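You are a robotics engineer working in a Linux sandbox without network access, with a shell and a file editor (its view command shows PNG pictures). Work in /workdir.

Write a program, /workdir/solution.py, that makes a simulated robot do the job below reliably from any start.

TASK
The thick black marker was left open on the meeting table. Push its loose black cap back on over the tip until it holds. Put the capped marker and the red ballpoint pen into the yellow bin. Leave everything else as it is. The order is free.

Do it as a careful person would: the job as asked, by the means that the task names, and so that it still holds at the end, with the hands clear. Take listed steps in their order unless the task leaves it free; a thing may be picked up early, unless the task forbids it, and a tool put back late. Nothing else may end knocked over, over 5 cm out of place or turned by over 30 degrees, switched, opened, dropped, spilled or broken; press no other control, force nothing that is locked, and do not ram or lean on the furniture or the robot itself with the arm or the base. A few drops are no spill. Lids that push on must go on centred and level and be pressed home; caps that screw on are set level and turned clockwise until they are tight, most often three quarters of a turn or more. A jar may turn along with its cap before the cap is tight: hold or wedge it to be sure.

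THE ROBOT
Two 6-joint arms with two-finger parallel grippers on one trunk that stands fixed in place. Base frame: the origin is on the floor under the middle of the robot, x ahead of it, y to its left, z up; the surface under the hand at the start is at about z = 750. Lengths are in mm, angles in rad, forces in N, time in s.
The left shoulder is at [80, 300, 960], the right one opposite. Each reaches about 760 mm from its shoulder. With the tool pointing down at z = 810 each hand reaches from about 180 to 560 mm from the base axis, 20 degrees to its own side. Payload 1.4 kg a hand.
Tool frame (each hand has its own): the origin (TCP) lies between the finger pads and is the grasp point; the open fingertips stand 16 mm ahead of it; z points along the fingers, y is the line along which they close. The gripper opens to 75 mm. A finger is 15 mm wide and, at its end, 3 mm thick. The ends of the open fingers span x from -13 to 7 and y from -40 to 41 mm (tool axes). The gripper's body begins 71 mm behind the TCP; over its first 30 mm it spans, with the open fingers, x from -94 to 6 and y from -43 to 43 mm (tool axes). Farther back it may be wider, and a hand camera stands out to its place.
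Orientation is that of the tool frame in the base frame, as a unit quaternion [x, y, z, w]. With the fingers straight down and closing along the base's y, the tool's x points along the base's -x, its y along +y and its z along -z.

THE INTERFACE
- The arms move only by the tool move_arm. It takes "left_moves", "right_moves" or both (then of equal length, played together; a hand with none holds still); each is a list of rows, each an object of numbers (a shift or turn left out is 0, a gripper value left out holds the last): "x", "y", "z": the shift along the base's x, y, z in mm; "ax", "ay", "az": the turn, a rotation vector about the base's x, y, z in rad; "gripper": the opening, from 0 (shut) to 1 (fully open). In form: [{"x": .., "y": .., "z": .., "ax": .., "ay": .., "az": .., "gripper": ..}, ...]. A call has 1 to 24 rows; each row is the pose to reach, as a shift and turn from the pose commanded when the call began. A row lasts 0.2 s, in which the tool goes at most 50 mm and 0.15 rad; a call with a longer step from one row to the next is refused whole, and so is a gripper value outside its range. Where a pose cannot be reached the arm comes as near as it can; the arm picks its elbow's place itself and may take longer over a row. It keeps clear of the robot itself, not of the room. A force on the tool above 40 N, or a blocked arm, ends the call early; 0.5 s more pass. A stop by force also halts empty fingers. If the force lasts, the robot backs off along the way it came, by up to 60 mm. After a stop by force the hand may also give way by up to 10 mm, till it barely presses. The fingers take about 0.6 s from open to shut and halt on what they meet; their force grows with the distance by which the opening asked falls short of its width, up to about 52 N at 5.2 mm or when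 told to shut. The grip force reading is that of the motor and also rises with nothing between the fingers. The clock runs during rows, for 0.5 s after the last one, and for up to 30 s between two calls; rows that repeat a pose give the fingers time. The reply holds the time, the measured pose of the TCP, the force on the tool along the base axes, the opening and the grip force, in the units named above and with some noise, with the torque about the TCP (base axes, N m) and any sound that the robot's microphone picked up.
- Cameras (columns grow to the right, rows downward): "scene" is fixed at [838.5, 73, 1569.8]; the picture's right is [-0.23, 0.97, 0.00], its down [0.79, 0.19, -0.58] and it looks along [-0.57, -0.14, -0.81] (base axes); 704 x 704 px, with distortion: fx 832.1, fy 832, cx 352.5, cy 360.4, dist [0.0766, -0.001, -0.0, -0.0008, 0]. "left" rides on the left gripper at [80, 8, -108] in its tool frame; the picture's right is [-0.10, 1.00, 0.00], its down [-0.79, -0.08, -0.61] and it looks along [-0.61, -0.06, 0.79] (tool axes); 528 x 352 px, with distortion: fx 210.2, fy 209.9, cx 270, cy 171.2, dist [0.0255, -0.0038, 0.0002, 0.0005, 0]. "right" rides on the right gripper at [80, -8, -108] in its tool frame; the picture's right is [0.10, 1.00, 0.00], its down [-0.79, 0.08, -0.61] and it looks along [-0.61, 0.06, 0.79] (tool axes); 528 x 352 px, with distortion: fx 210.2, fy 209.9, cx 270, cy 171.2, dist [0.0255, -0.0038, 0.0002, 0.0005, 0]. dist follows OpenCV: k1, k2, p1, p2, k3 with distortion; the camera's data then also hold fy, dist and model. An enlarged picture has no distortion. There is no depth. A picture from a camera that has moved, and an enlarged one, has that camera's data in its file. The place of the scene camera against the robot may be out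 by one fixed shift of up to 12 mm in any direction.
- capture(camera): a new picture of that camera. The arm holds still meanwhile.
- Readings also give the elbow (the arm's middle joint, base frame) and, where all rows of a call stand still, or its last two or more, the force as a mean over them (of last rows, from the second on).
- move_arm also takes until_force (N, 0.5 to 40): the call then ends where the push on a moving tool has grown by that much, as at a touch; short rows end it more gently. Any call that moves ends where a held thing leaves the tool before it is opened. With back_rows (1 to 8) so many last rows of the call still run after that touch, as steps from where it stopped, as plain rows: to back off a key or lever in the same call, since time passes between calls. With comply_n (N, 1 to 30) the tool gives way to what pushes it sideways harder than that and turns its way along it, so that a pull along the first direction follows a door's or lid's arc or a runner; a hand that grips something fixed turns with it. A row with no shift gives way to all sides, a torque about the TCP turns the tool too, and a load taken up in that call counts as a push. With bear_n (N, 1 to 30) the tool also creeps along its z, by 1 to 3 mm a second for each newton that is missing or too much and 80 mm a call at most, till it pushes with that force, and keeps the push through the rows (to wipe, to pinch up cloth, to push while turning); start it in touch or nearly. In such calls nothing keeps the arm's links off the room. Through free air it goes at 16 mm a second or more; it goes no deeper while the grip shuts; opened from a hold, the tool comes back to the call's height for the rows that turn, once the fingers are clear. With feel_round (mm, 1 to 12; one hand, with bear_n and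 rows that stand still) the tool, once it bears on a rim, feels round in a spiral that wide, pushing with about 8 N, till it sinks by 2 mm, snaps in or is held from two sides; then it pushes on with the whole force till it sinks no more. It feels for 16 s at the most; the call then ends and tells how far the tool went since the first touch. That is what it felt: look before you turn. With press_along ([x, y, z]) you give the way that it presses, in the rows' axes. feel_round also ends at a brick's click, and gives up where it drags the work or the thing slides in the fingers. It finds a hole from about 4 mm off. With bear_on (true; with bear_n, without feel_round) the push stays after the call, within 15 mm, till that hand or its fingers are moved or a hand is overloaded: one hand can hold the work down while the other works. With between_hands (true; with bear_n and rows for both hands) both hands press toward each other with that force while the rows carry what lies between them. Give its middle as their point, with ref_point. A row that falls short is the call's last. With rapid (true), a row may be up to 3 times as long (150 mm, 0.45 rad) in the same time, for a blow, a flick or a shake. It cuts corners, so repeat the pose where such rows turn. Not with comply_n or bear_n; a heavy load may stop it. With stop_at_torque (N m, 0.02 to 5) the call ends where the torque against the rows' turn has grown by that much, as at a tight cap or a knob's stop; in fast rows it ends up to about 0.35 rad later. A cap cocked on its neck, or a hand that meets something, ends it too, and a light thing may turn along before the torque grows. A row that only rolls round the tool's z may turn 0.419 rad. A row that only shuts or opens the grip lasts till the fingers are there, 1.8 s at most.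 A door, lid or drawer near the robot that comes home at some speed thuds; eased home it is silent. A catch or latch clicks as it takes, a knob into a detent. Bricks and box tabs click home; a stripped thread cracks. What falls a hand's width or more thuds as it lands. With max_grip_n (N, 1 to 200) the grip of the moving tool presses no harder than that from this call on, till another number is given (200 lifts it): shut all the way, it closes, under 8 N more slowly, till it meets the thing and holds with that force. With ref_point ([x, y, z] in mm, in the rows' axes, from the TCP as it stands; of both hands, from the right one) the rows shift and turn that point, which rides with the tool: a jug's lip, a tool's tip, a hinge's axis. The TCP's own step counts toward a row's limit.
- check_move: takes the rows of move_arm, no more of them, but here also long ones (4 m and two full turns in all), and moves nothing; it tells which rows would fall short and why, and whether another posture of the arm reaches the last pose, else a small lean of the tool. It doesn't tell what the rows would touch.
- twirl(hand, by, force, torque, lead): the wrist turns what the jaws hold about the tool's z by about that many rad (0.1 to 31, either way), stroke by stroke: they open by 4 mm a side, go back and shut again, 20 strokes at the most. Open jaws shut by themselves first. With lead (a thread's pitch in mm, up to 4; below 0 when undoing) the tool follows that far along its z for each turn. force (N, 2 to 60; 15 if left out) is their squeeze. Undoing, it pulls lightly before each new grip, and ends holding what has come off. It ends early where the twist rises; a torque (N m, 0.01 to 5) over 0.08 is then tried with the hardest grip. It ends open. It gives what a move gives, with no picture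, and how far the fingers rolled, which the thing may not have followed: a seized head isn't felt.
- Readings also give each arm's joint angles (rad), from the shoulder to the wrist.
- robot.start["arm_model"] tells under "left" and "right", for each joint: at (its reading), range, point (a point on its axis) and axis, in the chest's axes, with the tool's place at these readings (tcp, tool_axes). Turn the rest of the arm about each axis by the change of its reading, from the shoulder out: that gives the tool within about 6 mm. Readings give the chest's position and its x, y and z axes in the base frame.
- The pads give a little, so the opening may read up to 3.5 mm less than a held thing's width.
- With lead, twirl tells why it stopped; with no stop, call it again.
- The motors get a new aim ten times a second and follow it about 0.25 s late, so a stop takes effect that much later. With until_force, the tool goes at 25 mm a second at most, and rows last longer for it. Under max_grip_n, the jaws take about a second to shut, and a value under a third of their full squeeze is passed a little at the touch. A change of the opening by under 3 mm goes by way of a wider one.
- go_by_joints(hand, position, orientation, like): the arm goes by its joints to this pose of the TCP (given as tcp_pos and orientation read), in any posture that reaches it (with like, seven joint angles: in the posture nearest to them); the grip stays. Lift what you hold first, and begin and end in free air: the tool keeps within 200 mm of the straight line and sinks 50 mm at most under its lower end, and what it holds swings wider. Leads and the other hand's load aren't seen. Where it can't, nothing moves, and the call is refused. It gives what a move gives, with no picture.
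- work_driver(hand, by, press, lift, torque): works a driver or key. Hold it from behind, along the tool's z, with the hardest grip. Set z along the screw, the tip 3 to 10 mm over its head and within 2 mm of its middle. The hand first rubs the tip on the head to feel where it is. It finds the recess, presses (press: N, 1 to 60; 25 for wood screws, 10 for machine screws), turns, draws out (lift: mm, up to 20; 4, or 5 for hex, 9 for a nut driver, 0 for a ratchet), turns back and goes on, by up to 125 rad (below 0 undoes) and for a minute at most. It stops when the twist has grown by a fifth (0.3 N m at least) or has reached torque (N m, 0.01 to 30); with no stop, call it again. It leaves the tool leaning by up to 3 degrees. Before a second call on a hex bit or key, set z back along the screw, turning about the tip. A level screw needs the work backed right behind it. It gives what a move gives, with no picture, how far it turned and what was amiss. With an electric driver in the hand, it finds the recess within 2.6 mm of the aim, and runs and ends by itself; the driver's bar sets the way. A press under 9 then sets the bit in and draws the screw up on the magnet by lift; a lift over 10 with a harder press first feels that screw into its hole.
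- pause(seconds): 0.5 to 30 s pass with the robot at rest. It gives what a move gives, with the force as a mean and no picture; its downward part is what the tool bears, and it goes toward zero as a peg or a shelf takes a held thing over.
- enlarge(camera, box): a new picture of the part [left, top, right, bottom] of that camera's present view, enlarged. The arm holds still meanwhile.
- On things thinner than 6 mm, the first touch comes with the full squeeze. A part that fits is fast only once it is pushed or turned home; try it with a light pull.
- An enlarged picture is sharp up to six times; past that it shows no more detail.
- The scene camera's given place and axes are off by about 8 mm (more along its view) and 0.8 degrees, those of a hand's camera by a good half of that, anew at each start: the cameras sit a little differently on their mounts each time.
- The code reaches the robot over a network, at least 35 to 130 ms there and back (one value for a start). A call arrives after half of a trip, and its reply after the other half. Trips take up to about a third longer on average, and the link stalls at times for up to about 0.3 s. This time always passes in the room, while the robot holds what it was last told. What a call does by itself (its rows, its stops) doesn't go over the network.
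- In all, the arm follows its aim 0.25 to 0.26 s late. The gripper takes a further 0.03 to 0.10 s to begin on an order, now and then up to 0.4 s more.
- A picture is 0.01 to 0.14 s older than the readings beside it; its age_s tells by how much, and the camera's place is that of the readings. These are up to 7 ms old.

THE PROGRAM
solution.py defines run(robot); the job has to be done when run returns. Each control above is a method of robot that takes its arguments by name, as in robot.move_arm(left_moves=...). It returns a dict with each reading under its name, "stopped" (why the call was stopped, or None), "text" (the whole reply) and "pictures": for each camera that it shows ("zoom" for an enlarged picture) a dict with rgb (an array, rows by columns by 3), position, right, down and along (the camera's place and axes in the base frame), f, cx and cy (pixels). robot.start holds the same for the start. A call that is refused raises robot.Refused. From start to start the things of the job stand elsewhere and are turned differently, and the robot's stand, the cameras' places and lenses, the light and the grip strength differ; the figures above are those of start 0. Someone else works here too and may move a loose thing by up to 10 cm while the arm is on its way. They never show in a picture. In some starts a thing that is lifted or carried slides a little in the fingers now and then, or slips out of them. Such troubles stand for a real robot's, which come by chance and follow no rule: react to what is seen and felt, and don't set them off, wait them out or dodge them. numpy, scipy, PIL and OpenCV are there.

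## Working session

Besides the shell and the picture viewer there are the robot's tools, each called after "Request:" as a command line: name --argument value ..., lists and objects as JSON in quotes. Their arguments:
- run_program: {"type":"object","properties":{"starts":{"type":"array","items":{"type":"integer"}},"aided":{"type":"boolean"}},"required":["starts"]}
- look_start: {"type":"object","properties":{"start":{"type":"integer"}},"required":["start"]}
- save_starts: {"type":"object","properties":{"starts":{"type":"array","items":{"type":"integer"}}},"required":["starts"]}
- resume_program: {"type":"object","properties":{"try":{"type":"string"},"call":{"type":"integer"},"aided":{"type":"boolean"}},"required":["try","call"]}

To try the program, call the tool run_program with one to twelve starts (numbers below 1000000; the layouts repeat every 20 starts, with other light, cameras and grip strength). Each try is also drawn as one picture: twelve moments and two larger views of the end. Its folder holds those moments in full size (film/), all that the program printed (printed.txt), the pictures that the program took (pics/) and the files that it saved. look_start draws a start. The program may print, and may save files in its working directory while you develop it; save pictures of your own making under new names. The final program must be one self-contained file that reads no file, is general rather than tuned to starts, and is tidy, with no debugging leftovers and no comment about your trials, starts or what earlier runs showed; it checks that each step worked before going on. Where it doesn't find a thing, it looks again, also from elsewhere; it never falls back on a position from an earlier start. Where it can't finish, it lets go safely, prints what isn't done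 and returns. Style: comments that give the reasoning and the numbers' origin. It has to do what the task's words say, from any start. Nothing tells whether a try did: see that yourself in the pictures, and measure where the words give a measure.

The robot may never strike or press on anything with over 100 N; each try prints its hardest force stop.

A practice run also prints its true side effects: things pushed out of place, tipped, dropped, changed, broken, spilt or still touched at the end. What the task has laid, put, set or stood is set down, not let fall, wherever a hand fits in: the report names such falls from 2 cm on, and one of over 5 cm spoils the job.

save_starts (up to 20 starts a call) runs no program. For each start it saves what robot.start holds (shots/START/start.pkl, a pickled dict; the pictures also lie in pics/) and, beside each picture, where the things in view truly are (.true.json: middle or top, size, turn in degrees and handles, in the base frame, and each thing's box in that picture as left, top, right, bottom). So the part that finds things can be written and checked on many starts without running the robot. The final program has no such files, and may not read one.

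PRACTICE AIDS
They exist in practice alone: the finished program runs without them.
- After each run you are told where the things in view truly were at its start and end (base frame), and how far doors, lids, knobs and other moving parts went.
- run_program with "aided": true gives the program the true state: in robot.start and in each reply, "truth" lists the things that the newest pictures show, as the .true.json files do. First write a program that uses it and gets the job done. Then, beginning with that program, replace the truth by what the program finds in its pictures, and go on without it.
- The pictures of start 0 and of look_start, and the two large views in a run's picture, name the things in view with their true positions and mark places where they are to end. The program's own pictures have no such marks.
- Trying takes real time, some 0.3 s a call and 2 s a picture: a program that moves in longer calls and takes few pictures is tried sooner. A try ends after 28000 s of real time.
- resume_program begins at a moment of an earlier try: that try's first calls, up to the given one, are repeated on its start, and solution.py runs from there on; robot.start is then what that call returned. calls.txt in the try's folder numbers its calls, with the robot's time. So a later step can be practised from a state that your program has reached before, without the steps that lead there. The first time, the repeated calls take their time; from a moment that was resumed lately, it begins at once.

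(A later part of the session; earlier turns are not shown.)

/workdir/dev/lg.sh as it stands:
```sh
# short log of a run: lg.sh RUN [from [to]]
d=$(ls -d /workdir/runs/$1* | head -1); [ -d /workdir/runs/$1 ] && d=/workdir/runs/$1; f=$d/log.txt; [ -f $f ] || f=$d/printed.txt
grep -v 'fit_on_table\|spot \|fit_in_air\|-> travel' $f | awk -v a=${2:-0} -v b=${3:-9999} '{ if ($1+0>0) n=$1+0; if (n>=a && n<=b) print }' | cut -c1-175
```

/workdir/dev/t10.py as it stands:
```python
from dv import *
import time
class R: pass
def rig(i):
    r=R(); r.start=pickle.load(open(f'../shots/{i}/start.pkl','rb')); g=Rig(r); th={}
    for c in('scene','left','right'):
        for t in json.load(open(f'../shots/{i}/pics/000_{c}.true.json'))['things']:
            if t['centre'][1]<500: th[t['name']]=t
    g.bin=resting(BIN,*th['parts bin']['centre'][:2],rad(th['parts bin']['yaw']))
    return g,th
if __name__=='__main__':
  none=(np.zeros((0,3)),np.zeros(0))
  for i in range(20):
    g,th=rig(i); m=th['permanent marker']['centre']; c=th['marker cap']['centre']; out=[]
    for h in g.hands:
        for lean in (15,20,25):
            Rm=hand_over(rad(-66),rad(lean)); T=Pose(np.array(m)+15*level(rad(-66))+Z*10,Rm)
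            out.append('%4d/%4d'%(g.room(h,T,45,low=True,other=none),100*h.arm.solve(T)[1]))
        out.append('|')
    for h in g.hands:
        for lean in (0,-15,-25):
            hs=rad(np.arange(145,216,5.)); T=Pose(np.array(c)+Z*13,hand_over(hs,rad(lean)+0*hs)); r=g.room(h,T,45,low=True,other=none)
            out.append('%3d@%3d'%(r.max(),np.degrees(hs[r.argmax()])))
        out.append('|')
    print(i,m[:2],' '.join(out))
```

```bash
cd /workdir && cat src/80_job.py; cat dev/hooks.py
```

```text
# ---------------------------------------------------------------- the job

SURE = 0.8  # score of a thing's outline from close by; what only looks like it stays under this
PATIENCE = 15  # setbacks after which a step is given up
# Places to look at when the scene camera does not show a thing; each look covers about 250 mm.
SEARCH = [np.array([x, y, TABLE]) for x, y in ((350, 0), (350, 200), (350, -200), (260, 100), (260, -100),
                                               (520, 220), (520, -260), (320, 400), (320, -400), (560, 0),
                                               (500, 430), (500, -430))]


def ends_of(shape, pose):
    return pose(np.outer(shape.ends, X))


def end_for_end(shape, pose):
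    return pose * Pose(sum(shape.ends) * X, turn(np.pi * Z))


class Job(Rig):
    def __init__(self, robot):
        super().__init__(robot)
        self.pen, self.marker, self.cap = Item("pen", PEN), Item("marker", MARKER), Item("cap", CAP)
        self.bin_is_known = False
        self.bin_in_scene = None
        self.clutter = None
        self.put_in = []  # what has been seen lying in the bin
        self.outlooks, self.meetings = [], []  # where cameras have looked from and hands have met
        self.misses = 0  # tries to put the cap on since it was taken up

    def holder_of(self, item):
        return next((hand for hand in self.hands if hand.item is item), None)

    def go(self, hand, goal, gap=None):
        self.park(self.other(hand))
        self.travel(hand, goal, gap)

    def overlook(self, place, distance=110.0, slant=0.0):
        """Bring a hand's camera over a place. Gives that hand, or None if neither can get there."""
        choice = outlook(self, place, distance, slant, self.outlooks[-4:])
        if choice is None:
            return None
        hand, pose = choice
        self.outlooks.append((pose * hand.mount).p)
        self.go(hand, pose, None if hand.item else OPEN)
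        return hand

    # ---- the bin

    def find_bin(self):
        """The scene camera places the bin to about 40 mm only; a hand's camera then looks from close by."""
        for hand in self.hands:
            self.park(hand)
        scene = self.look_at_table()
        rough = spot_bin(scene)
        from_scene = rough is not None and rough.score > 0.6
        if not from_scene:
            self.bin = None
            for place in SEARCH:
                rough = spot_bin(self.look_at_table(self.overlook(place + 150 * X, 260)))
                if rough and rough.score > 0.6 and rough.seen > 0.5:
                    break
            else:
                raise Setback("the bin is not to be seen")
        self.bin = rough.pose
        hand = self.overlook(self.bin.p + 60 * Z, 190)
        if not (hand and self.measure_bin(hand, 45)):
            raise Setback("the bin is not where it seemed to be")
        self.bin_is_known, self.bin_in_scene = True, None
        if from_scene:  # so that the scene camera's hints agree with the hands from now on
            self.scene = self.scene.shifted(self.bin.p - rough.pose.p)
            scene.position = scene.pivot = self.scene.p
            self.bin_in_scene = rough.seeming.shifted(self.bin.p - rough.pose.p)
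        if self.clutter is None:
            self.clutter = spot_clutter(scene)

    def measure_bin(self, hand, slack):
        """Where the bin lies as this hand has it. The bin stands level, so a lean that shows is the hand's."""
        view = self.look_at_table(hand)
        found = None
        for tilt in ((0, 0), turn_vector(hand.tilt)[:2]):
            rough = fit_on_table(view, BIN, self.bin, slack, 0.1, slack / 5, tilt=tilt)
            found = best_fit([found, rough and fit_on_table(view, BIN, rough.pose, 9, 0.04, 3.0, tilt=rough.tilt)])
        if not found or found.score < 0.6 or found.seen < 0.2:
            return False
        self.bin, hand.tilt = found.pose, turn((*found.tilt, 0))
        return True

    def check_bin(self):
        """Someone may have moved the bin since it was measured."""
        if self.bin_in_scene is None:
            return
        found = fit_on_table(self.look_at_table(), BIN, self.bin_in_scene, 12, 0.04, 4.0)
        if found and found.seen > 0.25 and (found.score < 0.5 or found.seeming.off(self.bin_in_scene)[0] > 12):
            self.bin_is_known = False
            raise Setback("the bin has been moved")

    # ---- finding things

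    def table_view(self, hand, item, place, at=None, margin=0.0):
        """A picture in which to look for the item near place: without the bin and the other things."""
        view = self.look_at_table(hand, at, margin)
        if place is not None and in_bin(place, self.bin):
            view.ground += BIN_FLOOR
            camera = self.bin.inverse()(view.position)
            view.hide([self.bin(wall) for outward, wall in BIN_WALLS if camera @ outward > (wall @ outward).min()], 2)
        else:
            view.hide([self.bin(part) for part in BIN.parts], 3)
        if item is self.cap and self.marker.pose and not self.holder_of(self.marker):
            view.hide([self.marker.pose(part) for part in MARKER.parts + MARKER.blank], 6)
        return view

    def likely_places(self, item):
        """Where a thing was last, where the scene camera sees its like, and then all over."""
        last = [item.pose.p * [1, 1, 0] + TABLE * Z] if item.pose else []
        yield from last
        for hand in self.hands:
            self.park(hand)
        self.check_bin()
        yield from [found.pose.p for found in spot(self.table_view(None, item, None), item.shape)[:3]
                    if found.score > 0.65]
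        yield from sorted(SEARCH + [self.bin.p], key=lambda place: sum(np.linalg.norm(place - p) for p in last))

    def find(self, item):
        for hand in self.hands:  # a hand that has just let go of it is well placed
            if item.pose and not hand.item and np.linalg.norm(hand.pose.p - item.pose.p) < 190 \
                    and hand.pose.off(hand.home)[0] > 20 and self.confirm(hand, item, item.pose):
                return
        # From straight above, the standing cap shows only its shiny top; from 45 degrees it looks like a lying one.
        slant = rad(27) if item is self.cap else 0.0
        visited = []
        for place in self.likely_places(item):
            for _ in range(2):  # a second look follows up what the first shows farther off
                if place is None or sum(np.linalg.norm(place - before) < 40 for before in visited) > 1:
                    break
                visited.append(place)
                hand, lead = self.overlook(place, slant=slant), None
                for found in spot(self.table_view(hand, item, place), item.shape)[:3] if hand else ():
                    if np.linalg.norm(found.pose.p - place) < 75:
                        if found.score > 0.6 and self.confirm(hand, item, found.pose):
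                            return
                    elif lead is None and found.score > SURE - 0.05:
                        lead = found.pose.p
                place = lead
        item.pose = None
        raise Setback(f"the {item.name} is not to be found")

    def confirm(self, hand, item, guess):
        """An enlarged picture tells whether it is the thing, which way round it lies, and whether the cap is still on."""
        view = self.table_view(hand, item, guess.p, ends_of(item.shape, guess), 30)
        guesses = [(found.pose, found.tilt) for found in spot(view, item.shape, (guess.p, 40))[:3]] + [(guess, (0, 0))]
        guesses += [(end_for_end(item.shape, pose), tilt) for pose, tilt in guesses if not is_standing(pose)]
        fits = [fit_on_table(view, item.shape, pose, *((18, 0) if is_standing(pose) else (3, 0.04)), 1.5, 1, tilt)
                for pose, tilt in guesses]
        fits = [found for found in fits if found and found.seen > 0.55 and right_colour(view, item.shape, found)]

        def merit(found):
            # In doubt the cap stands, for fingers that take it so pass over a lying one and do no harm.
            # If it lies, it points the way that it did before.
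            if is_standing(found.pose):
                return found.score + 0.05
            as_before = item is self.cap and item.pose and item.pose.off(found.pose)[0] < 40
            return found.score - 0.07 * bool(as_before and found.pose.axis @ item.pose.axis < 0)

        best = max(fits, key=merit, default=None)
        if best and item.shape is CAPPED:
            bare = fit_on_table(view, MARKER, best.pose, 6, 0.04, 1.5, tilt=best.tilt)
            if bare.seen > 0.9 and bare.score > max(best.score + 0.1, 0.92):  # the cone must truly show
                item.shape, item.pose = MARKER, bare.pose
                raise Setback("the cap has come off")
        # In the bin, walls and neighbours spoil the outline, and nothing lies there that could be mistaken.
        if best is None or best.score < SURE - 0.2 * in_bin(best.pose.p, self.bin) - 0.08 * (item is self.cap):
            return False
        item.pose = best.pose
        return True

    def track(self, hand, item, slack, last=None):
        """Look again at a thing that the hand is coming down on."""
        view = self.table_view(hand, item, item.pose.p, ends_of(item.shape, item.pose), slack + 14)
        swing = 0 if is_standing(item.pose) else slack / 150
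        found = fit_on_table(view, item.shape, item.pose, slack, swing, 1.0 + slack / 12,
                             tilt=last.tilt if last else (0, 0))
        # Seen end-on, shiny plastic scores as little as 0.55; bare table scores the more, the wider the search.
        if found is None or found.score < 0.4 + slack / 135 or found.seen < 0.25:
            raise Setback(f"the {item.name} is no longer where it was")
        item.pose = found.pose
        return found

    # ---- taking up and setting down

    def pick(self, item, option):
        hand, standing, inside = option.hand, is_standing(item.pose), in_bin(item.pose.p, self.bin)

        def goal(share=0.0):
            tool = item.pose * option.grasp.inverse()
            return tool.shifted(share * way_out(tool, inside))

        self.go(hand, goal(1.0), 2 * item.shape.radius + SPREAD)
        self.check_bin()
        seen = self.track(hand, item, 35)  # the two hands' readings of one place differ by up to 30 mm
        if option_room(self, item, option, item.pose, inside)[0] < ENOUGH - 4:
            raise Setback(f"the hand has no room at the {item.name}")
        # A last look from just over the thing: 24 mm is the height of the marker, or of the cap's held half.
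        self.settle(hand, goal((34 if standing else 24) / way_out(hand.pose, inside)[2]), within=3.0)
        seen = self.track(hand, item, 10, seen)
        if standing:
            self.settle(hand, goal(), within=2.0, step=8.0)
            seen = self.track(hand, item, 6, seen)
            self.settle(hand, goal(), within=2.0, step=8.0)
        else:
            self.touch_down(hand, goal())
        grasp = hand.pose.inverse() * seen.seeming
        self.shut(hand)
        # The pads give, so the opening reads up to 3.5 mm less than the width; a clip adds 4 mm.
        if not -3.5 < hand.gap - 2 * item.shape.radius < 5:
            raise Setback(f"the fingers did not close on the {item.name}")
        # Closing centres the thing between the pads.
        pad = PAD - across(PAD - grasp.p, grasp.axis)
        hand.item = item
        hand.grasp = grasp.turned(turn_onto(grasp.axis, unit(grasp.axis * [1, 0, 1])), pad).shifted(-pad[1] * Y)
        self.clutter = self.clutter[cdist(self.clutter, item.pose(thing_balls(item.shape)[:, :3])).min(1) > 35]
        self.send(hand, [hand.pose.shifted(way_out(hand.pose, inside))], 12.0)
        self.check_grasp(hand)

    def let_go(self, hand, out):
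        """Open a little and leave by the shift out; straight up at first, or the fingertips drag the light bin."""
        item, hand.item = hand.item, None
        pose = hand.held
        heading = heading_of(pose.R[:, 1] if is_standing(pose) else pose.axis)
        ground = TABLE + BIN_FLOOR * in_bin(pose.p, self.bin)
        item.pose = resting(item.shape, *pose.p[:2], heading, is_standing(pose), ground)
        self.grip(hand, hand.gap + LET_GO)
        start = hand.pose
        for _ in range(5):  # the push and the joints' friction swallow the first 10 to 30 mm of an order to rise
            if hand.pose.p[2] < start.p[2] + 4:
                self.send(hand, [hand.pose.shifted(8 * Z)], 4.0)
        self.send(hand, [start.shifted(4 * Z + 0.25 * out), start.shifted(out)], 22.0)

    def lay_down(self, hand, options=()):
        """Set what a hand holds on the table, so that one of the options can take it up again."""
        lying = [each.pose(thing_balls(each.shape)[:, :3]) for each in (self.pen, self.marker, self.cap)
                 if each.pose and not self.holder_of(each)]
        pose = place_on_table(self, hand, np.vstack([self.clutter] + lying), options)
        goal = pose * hand.grasp.inverse()
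        self.go(hand, goal.shifted(way_out(goal, False)))
        self.check_bin()
        self.check_grasp(hand)
        self.touch_down(hand, pose * hand.grasp.inverse())
        self.let_go(hand, way_out(goal, False))

    def fetch(self, item, wanted):
        """Take up a thing just found in one of the wanted grasps; if none suits how it lies, lay it otherwise."""
        option = best_option(self, item, wanted)
        free = [hand for hand in self.hands if not hand.item]
        taken = option or best_option(self, item, any_options(item, free)) or best_option(
            self, item, any_options(item, self.hands))
        if taken is None:
            raise Setback(f"no hand can get at the {item.name}")
        if taken.hand.item:
            self.lay_down(taken.hand)
        item.failed.append(taken)  # till it has worked
        self.pick(item, taken)
        item.failed.pop()
        if option is None:
            self.lay_down(taken.hand, wanted)

    # ---- the steps of the job; each is called till its aim is reached

    def put_away(self, item):
        if not self.holder_of(item):
            self.find(item)
            if in_bin(item.pose.p, self.bin):
                self.put_in.append(item)
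            else:
                self.fetch(item, binning_options(self, item, self.put_in))
            return
        hand = self.holder_of(item)
        pose, room = place_in_bin(self, hand, item, hand.grasp, self.put_in)
        if room < max(ENOUGH + 2 - 3 * item.regrasps, 2):
            options = binning_options(self, item, self.put_in)
            if max((each.limit for each in options), default=0) > room + 3 or room < 2:
                item.regrasps += 1
                return self.lay_down(hand, options)
        goal, inside = pose * hand.grasp.inverse(), self.bin.inverse() * pose
        self.go(hand, goal.turned(hand.tilt, goal.p).shifted(way_out(goal, True)))
        self.check_bin()
        self.check_grasp(hand)
        if not self.measure_bin(hand, 30):
            self.bin_is_known = False
            raise Setback("the bin is no longer where it was")
        goal = self.bin * inside * hand.grasp.inverse()
        if work_room(self, hand, goal, hand.gap + LET_GO, hand.load, True)[0] < min(room - 2, ENOUGH):
            return  # bin, hand or grasp are not as planned for
        out, goal = way_out(goal, True), goal.turned(hand.tilt, goal.p)
        self.settle(hand, goal.shifted(out), within=4.0)
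        self.send(hand, [goal.shifted(0.5 * out)], 20.0)
        self.touch_down(hand, goal)
        self.let_go(hand, out)

    def put_cap_on(self):
        holder, capper = self.holder_of(self.marker), self.holder_of(self.cap)
        if not holder:
            self.find(self.marker)
            hand = self.other(capper) if capper else self.hands[int(self.marker.pose.p[1] < 0)]
            return self.fetch(self.marker, joining_options(self.marker, hand))
        if not capper:
            self.misses = 0
            self.find(self.cap)
            return self.fetch(self.cap, joining_options(self.cap, self.other(holder)))
        for hand in (holder, capper):
            if hand.grasp.axis[0] < -0.7:  # nib or mouth points away from the hand's camera
                return self.lay_down(hand, joining_options(hand.item, hand))
        if self.misses >= 3:  # perhaps the cap sits badly in the fingers
            return self.lay_down(capper, joining_options(self.cap, capper))
        self.misses += 1  # till it has worked
        frame, hold, bring = meeting_pose(self, holder, capper, self.meetings)
        self.meetings.append(frame)
        self.go(holder, hold)
        self.settle(holder, hold, within=4.0)
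        joining = Joining(self, holder, capper)
        self.travel(capper, stand_off(bring))
        self.check_grasp(holder)
        try:
            joining.line_up()
            if not (joining.push_home() and joining.holds()):
                raise Setback("the cap has not snapped on")
        except Setback:
            joining.withdraw(40 - joining.errors()[0])
            if joining.blocked and not is_standing(self.cap.pose):  # a lying cap's two ends look much alike
                capper.grasp = end_for_end(CAP, capper.grasp)
            raise
        capper.item = self.cap.pose = None
        self.marker.shape = CAPPED
        self.grip(capper, 45.0)
        joining.withdraw(50)
        self.park(capper)
        self.check_grasp(holder)

    def recover(self):
        """Bring hands that were at work back into free air."""
        for hand in self.hands:
            if not hand.item and hand.gap < 25:
                self.grip(hand, 30.0)
            inside = self.bin is not None and in_bin(hand.pose.p, self.bin)
            height = TABLE + (150 if inside or not self.bin_is_known else 70) - hand.pose.p[2]
            if height > 20:
                out = way_out(hand.pose, inside)
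                self.send(hand, [hand.pose.shifted(out * height / out[2])], 20.0)

    def open_steps(self):
        steps = {}
        if self.pen not in self.put_in:
            steps["the pen is not in the bin"] = lambda: self.put_away(self.pen)
        if self.marker.shape is MARKER:
            steps["the cap is not on the marker"] = self.put_cap_on
        elif self.marker not in self.put_in:
            steps["the marker is not in the bin"] = lambda: self.put_away(self.marker)
        return steps

    def attempt(self, action):
        try:
            action()
        # A fit on a poor picture can fail in its numbers; the hands must not be left holding things then.
        except (Setback, self.robot.Refused, ValueError, IndexError, cv2.error) as setback:
            print(f"Setback: {setback}.")
            return False
        return True

    def work(self):
        tries, fine = collections.Counter(), True
        while True:
            name, step = next(((name, step) for name, step in self.open_steps().items() if tries[name] < PATIENCE),
                              (None, None))
            if name is None:
                break
            fine = ((fine or self.attempt(self.recover)) and (self.bin_is_known or self.attempt(self.find_bin))
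                    and self.attempt(step))
            tries[name] += 0.4 if fine else 1  # so that a step which goes round in circles ends too
        self.attempt(self.recover)
        for hand in self.hands:
            for _ in range(3):
                if hand.item:
                    self.attempt(lambda: self.lay_down(hand))
            self.attempt(lambda: self.park(hand))
        for name in self.open_steps():
            print(f"Not done: {name}.")


def run(robot):
    Job(robot).work()


# ================= dev hooks =================
import pickle as _pickle, time as _time, traceback as _tb, functools as _ft
_MAX = 400; _LOG = []; _STATE = dict(t=0.0, n=0, truth={}, pic=0)
def _pack(r):
    r = dict(r)
    if r.get("pictures"):
        r["pictures"] = {k: {**v, "rgb": None} for k, v in r["pictures"].items()}
    return r
class _Rec:
    def __init__(s, robot):
        s.r = robot; s.start = robot.start; s.Refused = getattr(robot, "Refused", Exception); _LOG.append(("start", {}, _pack(robot.start))); s.see(robot.start)
    def see(s, o):
        if o.get("truth"): _STATE["truth"] = {**_STATE["truth"], **{t["name"]: t for t in o["truth"] if t["centre"][1] < 560}}
        _STATE["t"] = o.get("time", _STATE["t"])
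    def __getattr__(s, name):
        def call(**kw):
            if _STATE["n"] >= _MAX: raise KeyboardInterrupt("call budget")
            o = getattr(s.r, name)(**kw); _LOG.append((name, kw, _pack(o))); _STATE["n"] += 1; s.see(o)
            extra = [l[:150] for l in o["text"].splitlines() if l.startswith("heard") or "out of reach" in l]
            if o.get("stopped") or extra: P("   !!", name, o.get("stopped"), extra)
            return o
        return call
_print = print; _F = None if "_REPLAY" in globals() else open("log.txt", "w")
def P(*a): _print("%3d %6.1f" % (_STATE["n"], _STATE["t"]), *a, flush=True, file=_F)
def print(*a, **k):
    P(*a)
    if _F: _print(_STATE["n"], *a, flush=True)
def _d(T):
    if T is None: return "None"
    return "%s hd%d el%d" % (_v(T.p), np.degrees(heading_of(T.axis)), np.degrees(np.arcsin(np.clip(T.axis[2], -1, 1))))
def _v(p): return "[" + " ".join("%.1f" % x for x in p) + "]"
def _tool(T): return "%s hd%d lean%d" % (_v(T.p), np.degrees(heading_of(T.axis)), np.degrees(np.arccos(np.clip(-T.R[2, 2], -1, 1))))
def _arg(a):
    if isinstance(a, (Hand, Item)): return a.name
    if isinstance(a, Option): return "%s grasp %s lim %.0f" % (a.hand.name, _d(a.grasp), min(a.limit, 99))
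    if isinstance(a, Pose): return _tool(a)
    if isinstance(a, np.ndarray): return str(a.round())
    if isinstance(a, (int, float)): return "%.1f" % a
    return "."
_TN = dict(pen="ballpoint pen", marker="permanent marker", cap="marker cap")
def _tr(name):
    t = _STATE["truth"].get(_TN.get(name, name))
    return "" if t is None else "TRUE %s yaw %s tilt %s" % (t["centre"], t.get("yaw"), t.get("tilt"))
def _wrap(cls, name, after=None, before=True):
    f = getattr(cls, name)
    @_ft.wraps(f)
    def g(s, *a, **k):
        if before: P(name, *[_arg(x) for x in a])
        r = f(s, *a, **k)
        if after: P("  ->", name, after(s, r, *a))
        return r
    setattr(cls, name, g)
for _n in ("find", "pick", "lay_down", "put_away", "put_cap_on", "overlook", "recover"): _wrap(Job, _n)
_wrap(Job, "find_bin", lambda s, r: _d(s.bin) + " " + _tr("parts bin"))
_wrap(Job, "confirm", lambda s, r, h, it, g: "%s %s %s" % (r, _d(it.pose), _tr(it.name)), False)
_wrap(Job, "track", lambda s, r, h, it, sl, *a: "%.2f %s %s" % (r.score, _d(it.pose), _tr(it.name)), False)
_wrap(Job, "measure_bin", lambda s, r, h, sl: "%s %s tilt %s %s" % (r, _d(s.bin), np.degrees(turn_vector(h.tilt)).round(1), _tr("parts bin")), False)
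_wrap(Job, "let_go", lambda s, r, h, i: _tool(h.pose))
_wrap(Rig, "travel", lambda s, r, h, g, *a: "%s %s off %.1f" % (h.name, _tool(h.pose), h.pose.off(g)[0]), False)
_wrap(Rig, "touch_down", lambda s, r, h, g: "%s vs goal %s F %s" % (_tool(h.pose), (h.pose.p - g.p).round(1), _LOG[-1][2][h.name + "_contact_force"]), False)
_wrap(Rig, "grip", lambda s, r, h, g: "%s %.1f" % (h.name, h.gap), False)
_wrap(Rig, "shut", lambda s, r, h: "%s %.1f" % (h.name, h.gap), False)
_wrap(Rig, "check_grasp", lambda s, r, h: "%s %s grasp %s held %s %s" % (h.name, r, _d(h.grasp), _d(h.held), _tr(h.item.name)), False)
def _je(s, r, *a):
    g, aside, R = s.errors()
    return "%s gap %.1f miss %.1f angle %.1f ahead %.1f offset %s %s" % (r, g, np.linalg.norm(aside), np.degrees(np.linalg.norm(turn_vector(R))), s.ahead, s.offset.p.round(1), np.degrees(turn_vector(s.offset.R)).round(1))
for _n in ("sight", "measure", "advance", "rock", "holds"): _wrap(Joining, _n, _je, False)
def _fw(name):
    f = globals()[name]
    def g(view, shape, *a, **k):
        _STATE["depth"] = _STATE.get("depth", 0) + 1
        try: r = f(view, shape, *a, **k)
        finally: _STATE["depth"] -= 1
        if _STATE["depth"] == 0:
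            for x in (r[:3] if isinstance(r, list) else [r]):
                P("       ", name, shape.colour, shape.ends, None if x is None else "%.2f/%.2f %s v %s" % (x.score, x.seen, _d(x.pose), np.r_[x.values[:3], np.degrees(x.values[3:])].round(1)))
            if "_SHOW" in globals(): _SHOW(name, view, shape, r, a)
        return r
    globals()[name] = g
for _n in ("fit_on_table", "fit_in_air", "spot"): _fw(_n)
_pib = place_in_bin
def place_in_bin(rig, hand, item, grasp, others, rounds=14):
    r = _pib(rig, hand, item, grasp, others, rounds)
    if rounds > 6: P("   place_in_bin", hand.name, _d(rig.bin.inverse() * r[0]), "room %.1f" % r[1])
    return r
_run = run
def run(robot):
    t0 = _time.time(); c0 = _time.process_time()
    try: globals().get("_experiment", _run)(_Rec(robot))
    except KeyboardInterrupt: print('BUDGET')
    except BaseException: _tb.print_exc(file=__import__("sys").stdout)
    finally:
        P("END real %.0f cpu %.0f" % (_time.time() - t0, _time.process_time() - c0))
        if "_REPLAY" not in globals(): _pickle.dump(_LOG, open("rec.pkl", "wb"))
```

```bash
cd /workdir && ls runs | tail -15; bash dev/lg.sh $(ls runs | grep 025 | grep 155) 0 110 | cut -c1-220 | head -120; cat dev/t24.py
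```

```text
024_start121
024_start123
024_start125
025_start129
025_start135
025_start136
025_start138
025_start139
025_start141
025_start143
025_start144
025_start145
025_start148
025_start150
025_start155
  0    0.0 find_bin
  1    0.0 overlook [545. -64. 811.] 190.0
  4    8.1   -> measure_bin False [544.6 -64.3 750.8] hd23 el0 tilt [0. 0. 0.] 
  4    8.1 Setback: the bin is not where it seemed to be.
  4    8.1 recover
  4    8.1 find_bin
  7   16.1 overlook [455. -66. 811.] 190.0
  9   21.4   -> measure_bin True [451.0 -56.0 752.9] hd19 el0 tilt [ 0.7 -1.8  0. ] 
  9   21.4   -> find_bin [451.0 -56.0 752.9] hd19 el0 
  9   21.4 put_away pen
  9   21.4 find pen
 12   27.1 overlook [ 358. -246.  755.]
 15   30.8   -> confirm True [372.4 -239.8 752.7] hd20 el0 
 15   30.8 pick pen right grasp [-15.3 0.0 16.3] hd180 el14 lim 20
 18   42.1   -> track 0.86 [376.2 -236.6 754.2] hd20 el0 
 20   44.5   -> track 0.87 [375.1 -236.1 755.1] hd20 el0 
 22   47.8   -> touch_down [358.3 -243.2 767.0] hd-159 lean14 vs goal [ 1.1 -0.5  0.1] F [-1.7, -0.6, 6.4]
 24   51.3   -> shut right 9.1
 26   53.1   -> check_grasp right True grasp [-11.8 -0.4 16.2] hd-179 el14 held [372.7 -238.1 806.8] hd20 el0 
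 26   53.1 put_away pen
 26   53.1    place_in_bin right [1.0 -20.1 23.0] hd4 el-9 room 19.5
 29   57.3   -> check_grasp right True grasp [-12.0 -0.5 17.0] hd-179 el14 held [442.4 -57.6 908.6] hd24 el-7 
 30   57.3   -> measure_bin True [453.5 -52.3 749.4] hd19 el0 tilt [ 0.5 -0.5  0. ] 
 35   66.4   -> touch_down [450.6 -71.8 784.3] hd-152 lean10 vs goal [ 2.7  2.1 -3.8] F [0.0, 0.9, 3.1]
 35   66.4 let_go right [-20.  17. 135.]
 36   67.7   -> grip right 23.6
 38   71.0   -> let_go [432.7 -53.2 913.5] hd-152 lean11
 38   71.0 put_away pen
 38   71.0 find pen
 39   71.0   -> confirm True [463.9 -65.5 760.9] hd23 el0 
 39   71.0 put_cap_on
 39   71.0 find marker
 42   74.1 overlook [314.  98. 758.]
 45   78.2   -> confirm True [312.8 102.4 755.9] hd-66 el0 
 45   78.2 pick marker left grasp [-1.7 0.0 9.1] hd180 el14 lim 99
 49   86.6   -> track 0.94 [321.5 108.6 749.7] hd-66 el0 
 51   88.8   -> track 0.76 [320.7 114.3 755.1] hd-66 el0 
 53   92.1   -> touch_down [319.1 117.4 762.8] hd114 lean15 vs goal [ 0.  -0.6 -0.6] F [-2.4, 0.5, 6.2]
 55   96.3   -> shut left 15.7
 57   98.1   -> check_grasp left True grasp [-3.6 0.1 11.9] hd179 el19 held [320.9 109.8 805.5] hd-65 el-3 
 57   98.1 lay_down left .
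 60  101.3   -> check_grasp left True grasp [-3.7 0.2 12.1] hd179 el19 held [319.5 122.0 810.6] hd-119 el0 
 62  105.2   -> touch_down [323.5 125.9 764.1] hd59 lean19 vs goal [-0.1 -0.7 -4.5] F [-1.2, 1.6, 5.1]
 62  105.2 let_go left [ 0.  0. 55.]
 63  106.4   -> grip left 29.7
 65  108.9   -> let_go [329.4 122.3 819.0] hd58 lean19
 65  108.9 put_cap_on
 65  108.9 find marker
 66  108.9   -> confirm True [334.3 110.5 751.6] hd-120 el0 
 66  108.9 pick marker left grasp [-15.6 -0.0 4.3] hd0 el22 lim 99
 71  123.5   -> track 0.96 [335.8 109.4 751.8] hd-120 el0 
 73  125.6   -> track 0.96 [337.7 108.8 752.7] hd-120 el0 
 75  129.0   -> touch_down [330.1 98.8 767.5] hd-119 lean22 vs goal [-1.1  1.1  5. ] F [-3.4, 0.4, 5.9]
 77  133.4   -> shut left 15.9
 79  135.2   -> check_grasp left True grasp [-16.9 0.1 7.7] hd0 el23 held [338.4 110.5 804.0] hd-120 el0 
 79  135.2 put_cap_on
 79  135.2 find cap
 82  138.9 overlook [662. -98. 759.]
 86  146.8   -> confirm False None 
 86  146.8 overlook [660.  27. 771.]
 86  146.8 overlook [ 665. -109.  771.]
 89  150.2   -> confirm False None 
 89  150.2 overlook [663.  23. 771.]
 89  150.2 overlook [350.   0. 750.]
 93  162.4 overlook [305. -93. 772.]
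 96  164.4   -> confirm True [308.4 -91.7 771.0] hd0 el-90 
 96  164.4 lay_down left
100  171.1   -> check_grasp left True grasp [-16.8 0.2 7.5] hd0 el22 held [318.7 201.9 812.0] hd140 el0 
102  174.9   -> touch_down [311.1 207.7 776.4] hd139 lean22 vs goal [ 0.9 -0.1  4.5] F [-0.3, 0.8, 3.8]
102  174.9 let_go left [ 0.  0. 55.]
103  175.9   -> grip left 29.9
106  179.6   -> let_go [314.8 205.9 829.4] hd140 lean21
106  179.6 pick cap left grasp [-2.0 0.0 13.5] hd0 el90 lim 99
110  188.1 Setback: the cap is no longer where it was.
110  188.1 recover
110  188.1 put_cap_on
110  188.1 find marker
110  188.1 overlook [321. 200. 750.]
from t10 import *
import sys
for i in range(int(sys.argv[1]),20,2):
    g,th=rig(i); t0=time.time(); out=[]
    for dx in (0,45):
        g.bin=g.bin.shifted(dx*X)
        pen=Item('pen',PEN); cd=Item('cd',CAPPED); pen.pose=resting(PEN,*th['ballpoint pen']['centre'][:2],rad(19.5))
        others=[]
        for it in (pen,cd):
            ops=binning_options(g,it,others)
            o=best_option(g,it,ops) if it is pen else None
            tag='' if o or it is cd else '*'
            o=o or max(ops,key=lambda o:option_merit(it,o,40),default=None)
            if o is None: out.append('NONE'); continue
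            P,r=place_in_bin(g,o.hand,it,o.grasp,others); T=P*o.grasp.inverse()
            at=-(o.grasp.inverse()(PAD))[0]
            out.append('%s%s at%3d ln%3d lim%3d room%3d fall%3d'%(tag,o.hand.name[0],abs(at),np.degrees(np.arcsin(o.grasp.axis[2]*np.sign(o.grasp.axis[0]))),o.limit,r,P.p[2]-TABLE-6-it.shape.radius))
            if it is pen: pen2=Item('p',PEN); pen2.pose=P; others=[pen2]
    print(i,' | '.join(out),'%.0fs'%(time.time()-t0),flush=True)
```

```bash
cd /workdir && cat dev/t10.py dev/rp.py; bash dev/lg.sh 025_start155 110 200 | cut -c1-200 | head -70; ls runs/025_start155 runs/025_start155/film
```

```text
from dv import *
import time
class R: pass
def rig(i):
    r=R(); r.start=pickle.load(open(f'../shots/{i}/start.pkl','rb')); g=Rig(r); th={}
    for c in('scene','left','right'):
        for t in json.load(open(f'../shots/{i}/pics/000_{c}.true.json'))['things']:
            if t['centre'][1]<500: th[t['name']]=t
    g.bin=resting(BIN,*th['parts bin']['centre'][:2],rad(th['parts bin']['yaw']))
    return g,th
if __name__=='__main__':
  none=(np.zeros((0,3)),np.zeros(0))
  for i in range(20):
    g,th=rig(i); m=th['permanent marker']['centre']; c=th['marker cap']['centre']; out=[]
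    for h in g.hands:
        for lean in (15,20,25):
            Rm=hand_over(rad(-66),rad(lean)); T=Pose(np.array(m)+15*level(rad(-66))+Z*10,Rm)
            out.append('%4d/%4d'%(g.room(h,T,45,low=True,other=none),100*h.arm.solve(T)[1]))
        out.append('|')
    for h in g.hands:
        for lean in (0,-15,-25):
            hs=rad(np.arange(145,216,5.)); T=Pose(np.array(c)+Z*13,hand_over(hs,rad(lean)+0*hs)); r=g.room(h,T,45,low=True,other=none)
            out.append('%3d@%3d'%(r.max(),np.degrees(hs[r.argmax()])))
        out.append('|')
    print(i,m[:2],' '.join(out))
"""Offline access to a recorded run: python rp.py RUN  (replay), or import and use Rec."""
import sys,glob,pickle,os,json
import numpy as np, cv2
class Refused(Exception): pass
class End(BaseException): pass
def rundir(run):
    if os.path.isdir('/workdir/runs/'+run): return '/workdir/runs/'+run
    return [d for d in sorted(glob.glob(f'/workdir/runs/{run}*'))][0]
class Rec:
    def __init__(s,run):
        s.dir=rundir(run); s.log=pickle.load(open(s.dir+'/rec.pkl','rb'))
        fs=sorted(glob.glob(s.dir+'/pics/*.png'),key=lambda f:int(os.path.basename(f).split('_')[0]))
        s.files={}
        first=[f for f in fs if os.path.basename(f).startswith('000_')]; rest=[f for f in fs if f not in first]
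        s.files[0]={os.path.basename(f)[4:-4]:f for f in first}; k=0
        for n,(name,kw,r) in enumerate(s.log):
            if n and r.get('pictures'):
                s.files[n]={}
                for c in r['pictures']:
                    if k<len(rest): s.files[n][c]=rest[k]
                    k+=1
    def reply(s,n):
        r=dict(s.log[n][2])
        if r.get('pictures'):
            r['pictures']={c:{**p,'rgb':np.ascontiguousarray(cv2.imread(s.files[n][c])[...,::-1])} for c,p in r['pictures'].items()}
        return r
class Fake:
    Refused=Refused
    def __init__(s,rec,stop=10**9): s.rec=rec; s.n=0; s.stop=stop; s.start=rec.reply(0)
    def __getattr__(s,name):
        def call(**kw):
            s.n+=1
            if s.n>=len(s.rec.log) or s.n>s.stop: raise End('end of record')
            was=s.rec.log[s.n][0]
            if was!=name:
                if {was,name}=={'capture','enlarge'}:
                    r=s.rec.reply(s.n); p=list(r['pictures'].values())[0]; r['pictures']={'zoom':p,kw['camera']:p}; return r
                raise End(f'diverged at {s.n}: recorded {was}, asked {name}')
            return s.rec.reply(s.n)
        return call
def replay(run,show=(),stop=None,src=None,cols=3,w=600):
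    rec=Rec(run); g={'__name__':'sol','_REPLAY':True}
    code=open(src or rec.dir+'/solution.py').read() if src!='new' else open('/workdir/dev/sol.py').read()+open('/workdir/dev/hooks.py').read()
    exec(compile(code,'sol','exec'),g); ims={}
    import dv
    def _SHOW(name,view,shape,r,args):
        n=g['_STATE']['n']
        if n not in show: return
        key=(n,id(view))
        if key not in ims:
            im=dv.G(view.rgb); im[view.free==0]=(im[view.free==0]*0.75+np.array([0,0,60])).astype(np.uint8)
            cv2.putText(im,str(n),(3,14),0,0.5,(255,255,0)); ims[key]=[im,view,[]]
        for x in (r[:3] if isinstance(r,list) else [r]):
            if x is not None: ims[key][2].append((x.score*min(1,x.seen*2),shape,getattr(x,'seeming',x.pose),name))
    g['_SHOW']=_SHOW
    g['run'](Fake(rec,stop or (max(show) if show else 10**9)))
    out=[]
    for im,view,fits in ims.values():
        best={}
        for f in sorted(fits,key=lambda f:f[0]): best[(f[1].ends,f[3]=='spot')]=f
        for _,shape,pose,name in best.values():
            P,nn=g['outline'](view,shape,pose,2.0); uv=view.project(pose(P))
            for u,ok in zip(uv,view.shows(uv)):
                if abs(u).max()<5000: cv2.circle(im,(int(round(u[0])),int(round(u[1]))),1,((255,128,0) if name=='spot' else (255,0,0)) if ok else (0,0,255),-1)
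        out.append(im)
    if out: dv.save(out,cols,w)
if __name__=='__main__':
    a=sys.argv[2:]; new='new' in a; a=[x for x in a if x!='new']; opt={k:int(v) for k,v in (x.split('=') for x in a if '=' in x)}
    replay(sys.argv[1],[int(x) for x in a if '=' not in x],src='new' if new else None,**opt)
110  188.1 Setback: the cap is no longer where it was.
110  188.1 recover
110  188.1 put_cap_on
110  188.1 find marker
110  188.1 overlook [321. 200. 750.]
115  203.5   -> confirm True [313.6 184.0 755.7] hd139 el0 
115  203.5 pick marker left grasp [-15.6 -0.0 4.3] hd0 el22 lim 99
119  211.6   -> track 0.88 [321.1 200.1 758.9] hd138 el0 
121  213.6   -> track 0.84 [321.9 200.0 761.5] hd139 el0 
124  217.9   -> touch_down [314.7 207.1 774.5] hd139 lean21 vs goal [ 2.6 -1.3  3.2] F [-3.0, 0.8, 4.6]
126  222.1   -> shut left 16.0
128  223.9   -> check_grasp left True grasp [-14.3 0.2 8.7] hd0 el17 held [322.2 197.6 808.5] hd139 el3 
128  223.9 put_cap_on
128  223.9 find cap
128  223.9 overlook [308. -92. 750.]
132  230.7   -> confirm False [308.4 -91.7 771.0] hd0 el-90 
133  230.7   -> confirm True [304.6 -94.8 767.9] hd0 el-90 
133  230.7 lay_down left
137  239.6   -> check_grasp left True grasp [-14.4 0.0 8.7] hd0 el16 held [319.8 201.2 814.1] hd120 el0 
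139  243.4   -> touch_down [313.9 210.6 772.7] hd119 lean16 vs goal [-0.4  0.9  1.8] F [-1.7, 0.2, 4.6]
139  243.4 let_go left [ 0.  0. 55.]
140  244.6   -> grip left 29.8
142  247.1   -> let_go [319.4 207.3 828.0] hd119 lean15
142  247.1 pick cap left grasp [-2.0 0.0 13.5] hd0 el90 lim 99
146  253.5 Setback: the cap is no longer where it was.
146  253.5 recover
146  253.5 put_cap_on
146  253.5 find marker
146  253.5 overlook [320. 201. 750.]
149  257.6   -> confirm True [329.2 210.5 754.6] hd119 el0 
149  257.6 pick marker left grasp [-15.6 -0.0 4.3] hd0 el22 lim 99
152  262.4   -> track 0.88 [318.6 200.9 758.2] hd119 el0 
154  264.6   -> track 0.85 [319.3 200.0 760.5] hd119 el0 
156  267.9   -> touch_down [313.4 210.8 774.1] hd119 lean22 vs goal [ 0.3 -0.5  3.8] F [-0.7, 0.8, 5.7]
158  271.6   -> shut left 15.6
160  273.4   -> check_grasp left True grasp [-16.8 -0.3 8.3] hd0 el18 held [317.8 197.0 808.5] hd119 el2 
160  273.4 put_cap_on
160  273.4 find cap
160  273.4 overlook [305. -95. 750.]
164  281.3   -> confirm True [289.8 -76.6 762.8] hd0 el-90 
164  281.3 lay_down left
168  291.3   -> check_grasp left True grasp [-16.9 0.1 8.2] hd0 el18 held [292.3 240.6 816.8] hd100 el0 
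170  295.3   -> touch_down [286.1 253.6 771.1] hd99 lean18 vs goal [-1.4  0.4 -0.4] F [-0.1, -0.1, 5.3]
170  295.3 let_go left [ 0.  0. 55.]
171  296.4   -> grip left 29.8
173  298.9   -> let_go [292.2 251.6 826.1] hd100 lean18
173  298.9 pick cap left grasp [-2.0 0.0 13.5] hd0 el90 lim 99
176  303.2 Setback: the cap is no longer where it was.
176  303.2 recover
176  303.2 put_cap_on
176  303.2 find marker
176  303.2 overlook [289. 241. 750.]
179  308.1   -> confirm True [285.8 239.7 753.5] hd100 el0 
179  308.1 pick marker left grasp [-15.6 -0.0 4.3] hd0 el22 lim 99
182  310.8   -> track 0.98 [288.3 241.3 756.2] hd99 el0 
184  312.9   -> track 0.95 [290.0 241.6 758.0] hd99 el0 
186  316.2   -> touch_down [287.5 254.7 772.7] hd99 lean22 vs goal [-0.3  0.4  4.9] F [-2.3, -0.2, 6.6]
188  320.5   -> shut left 15.6
190  322.2   -> check_grasp left True grasp [-19.1 0.2 7.2] hd0 el20 held [290.6 239.4 809.7] hd100 el1 
190  322.2 put_cap_on
190  322.2 find cap
190  322.2 overlook [290. -77. 750.]
194  329.1   -> confirm True [309.7 -100.6 768.2] hd0 el-90 
194  329.1 lay_down left
198  337.2   -> check_grasp left True grasp [-19.1 0.1 7.1] hd0 el20 held [292.3 240.1 813.5] hd99 el0 
200  341.1   -> touch_down [286.0 256.1 771.6] hd99 lean21 vs goal [-1.2  0.9 -0.1] F [-0.8, 0.1, 5.4]
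200  341.1 let_go left [ 0.  0. 55.]
runs/025_start155:
calls.txt
film
film.png
log.txt
pics
printed.txt
rec.pkl
solution.py

runs/025_start155/film:
00_0s.png
01_27s.png
02_87s.png
03_132s.png
04_188s.png
05_254s.png
06_352s.png
07_409s.png
08_465s.png
09_517s.png
10_627s.png
11_690s.png
```

```bash
cd /workdir/dev && python rp.py 025_start155 96 110 w=640 cols=2 >/dev/null 2>&1; ls ../pics/a.png
```

```text
../pics/a.png
```

View /workdir/pics/a.png

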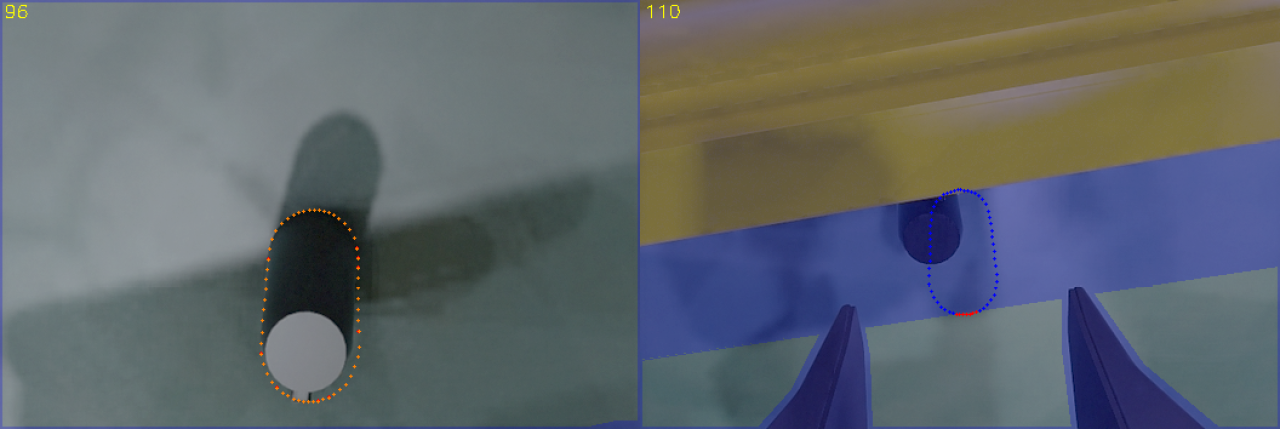

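View /workdir/runs/025_start155/film/04_188s.png

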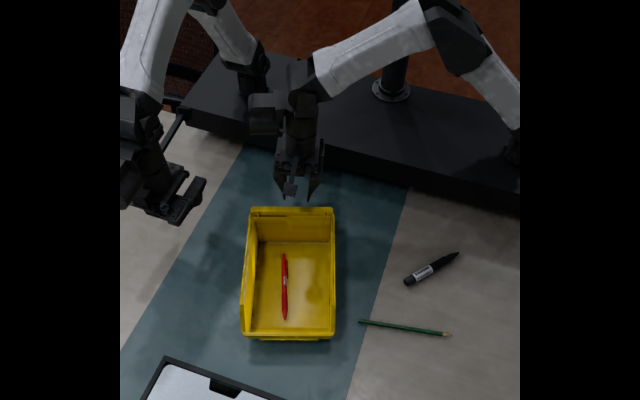

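```bash
cd /workdir/dev && cat t47.py; python t47.py 2>&1 | tail -20; cat dv.py
```

```text
"""all moves by the other person in recorded runs"""
import glob,pickle,re,os,numpy as np
np.set_printoptions(suppress=True,precision=0)
tot=0
for d in sorted(glob.glob('/workdir/runs/0*')):
    if not os.path.exists(d+'/rec.pkl'): continue
    try: log=pickle.load(open(d+'/rec.pkl','rb'))
    except Exception: continue
    if len(log)<100: continue
    tot+=1; last=None
    for n,(name,kw,r) in enumerate(log):
        for t in r.get('truth') or []:
            if t['name']=='parts bin':
                c=np.array(t['centre'][:2]+[t['yaw']])
                if last is not None and np.linalg.norm((c-last[1])[:2])>20: print(os.path.basename(d),'call',last[0],n,last[1],'->',c,'d',(c-last[1]),np.linalg.norm((c-last[1])[:2]).round())
                last=n,c
print(tot)
010_start6 call 1 2 [581. -41. 103.] -> [541.  45. 101.] d [-40.  86.  -2.] 95.0
011_start10 call 53 54 [561.  -2.  -5.] -> [580.  20.  -5.] d [19. 22.  0.] 29.0
015_start13 call 1 2 [ 588. -139.  -93.] -> [ 524. -207.  -92.] d [-64. -68.   1.] 93.0
015_start15 call 172 173 [542. -59.  23.] -> [523. -43.  19.] d [-19.  16.  -4.] 25.0
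015_start19 call 1 2 [492.  53. -86.] -> [451.   0. -88.] d [-41. -53.  -2.] 67.0
017_start41 call 184 185 [621. -47.   9.] -> [583. -24.   7.] d [-38.  23.  -2.] 44.0
018_start65 call 1 2 [ 631. -134.   83.] -> [ 598. -186.   87.] d [-33. -52.   4.] 62.0
018_start83 call 1 2 [ 617. -105.    4.] -> [584. -48.   4.] d [-33.  57.   0.] 66.0
019_start38 call 4 5 [558. -50.   8.] -> [514. -20.   8.] d [-44.  30.   0.] 53.0
021_start59 call 6 7 [492.  53. -86.] -> [453.  15. -86.] d [-39. -38.   0.] 54.0
114
from sol import *
import pickle,glob,json
def G(im,gm=0.55): return np.ascontiguousarray((255*(np.asarray(im)/255.)**gm).astype(np.uint8))
def draw(im,view,shape,pose,col=(255,0,0),sp=1.5):
    P,n=outline(view,shape,pose,sp); uv=view.project(pose(P))
    for u,ok in zip(uv,view.shows(uv)):
        if abs(u).max()<5000: cv2.circle(im,(int(round(u[0])),int(round(u[1]))),0 if im.shape[1]<600 and view.scale(pose.p)<3 else 1,col if ok else (0,0,255),-1)
def save(ims,cols,w=None,out='/workdir/pics/a.png'):
    w=w or ims[0].shape[1]; ims=[cv2.resize(i,(w,int(i.shape[0]*w/i.shape[1])),interpolation=cv2.INTER_AREA) for i in ims]; rows=[]
    for k in range(0,len(ims),cols):
        r=ims[k:k+cols]; h=max(i.shape[0] for i in r); R=np.zeros((h,w*cols,3),np.uint8)
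        for j,i in enumerate(r): R[:i.shape[0],j*w:(j+1)*w]=i
        rows.append(R)
    cv2.imwrite(out,np.vstack(rows)[...,::-1])
def loadpic(f):
    p=json.load(open(f[:-4]+'.json')); p['rgb']=cv2.imread(f)[...,::-1]; return p
def toolpose(pic,h):
    A=np.array([pic[k] for k in ('right','down','along')]); R=Rotation.from_matrix(A.T@np.array(CAMERA_AXES[h])).as_matrix()
    return Pose(np.array(pic['position'])-R@CAMERA_AT[h],R)
```

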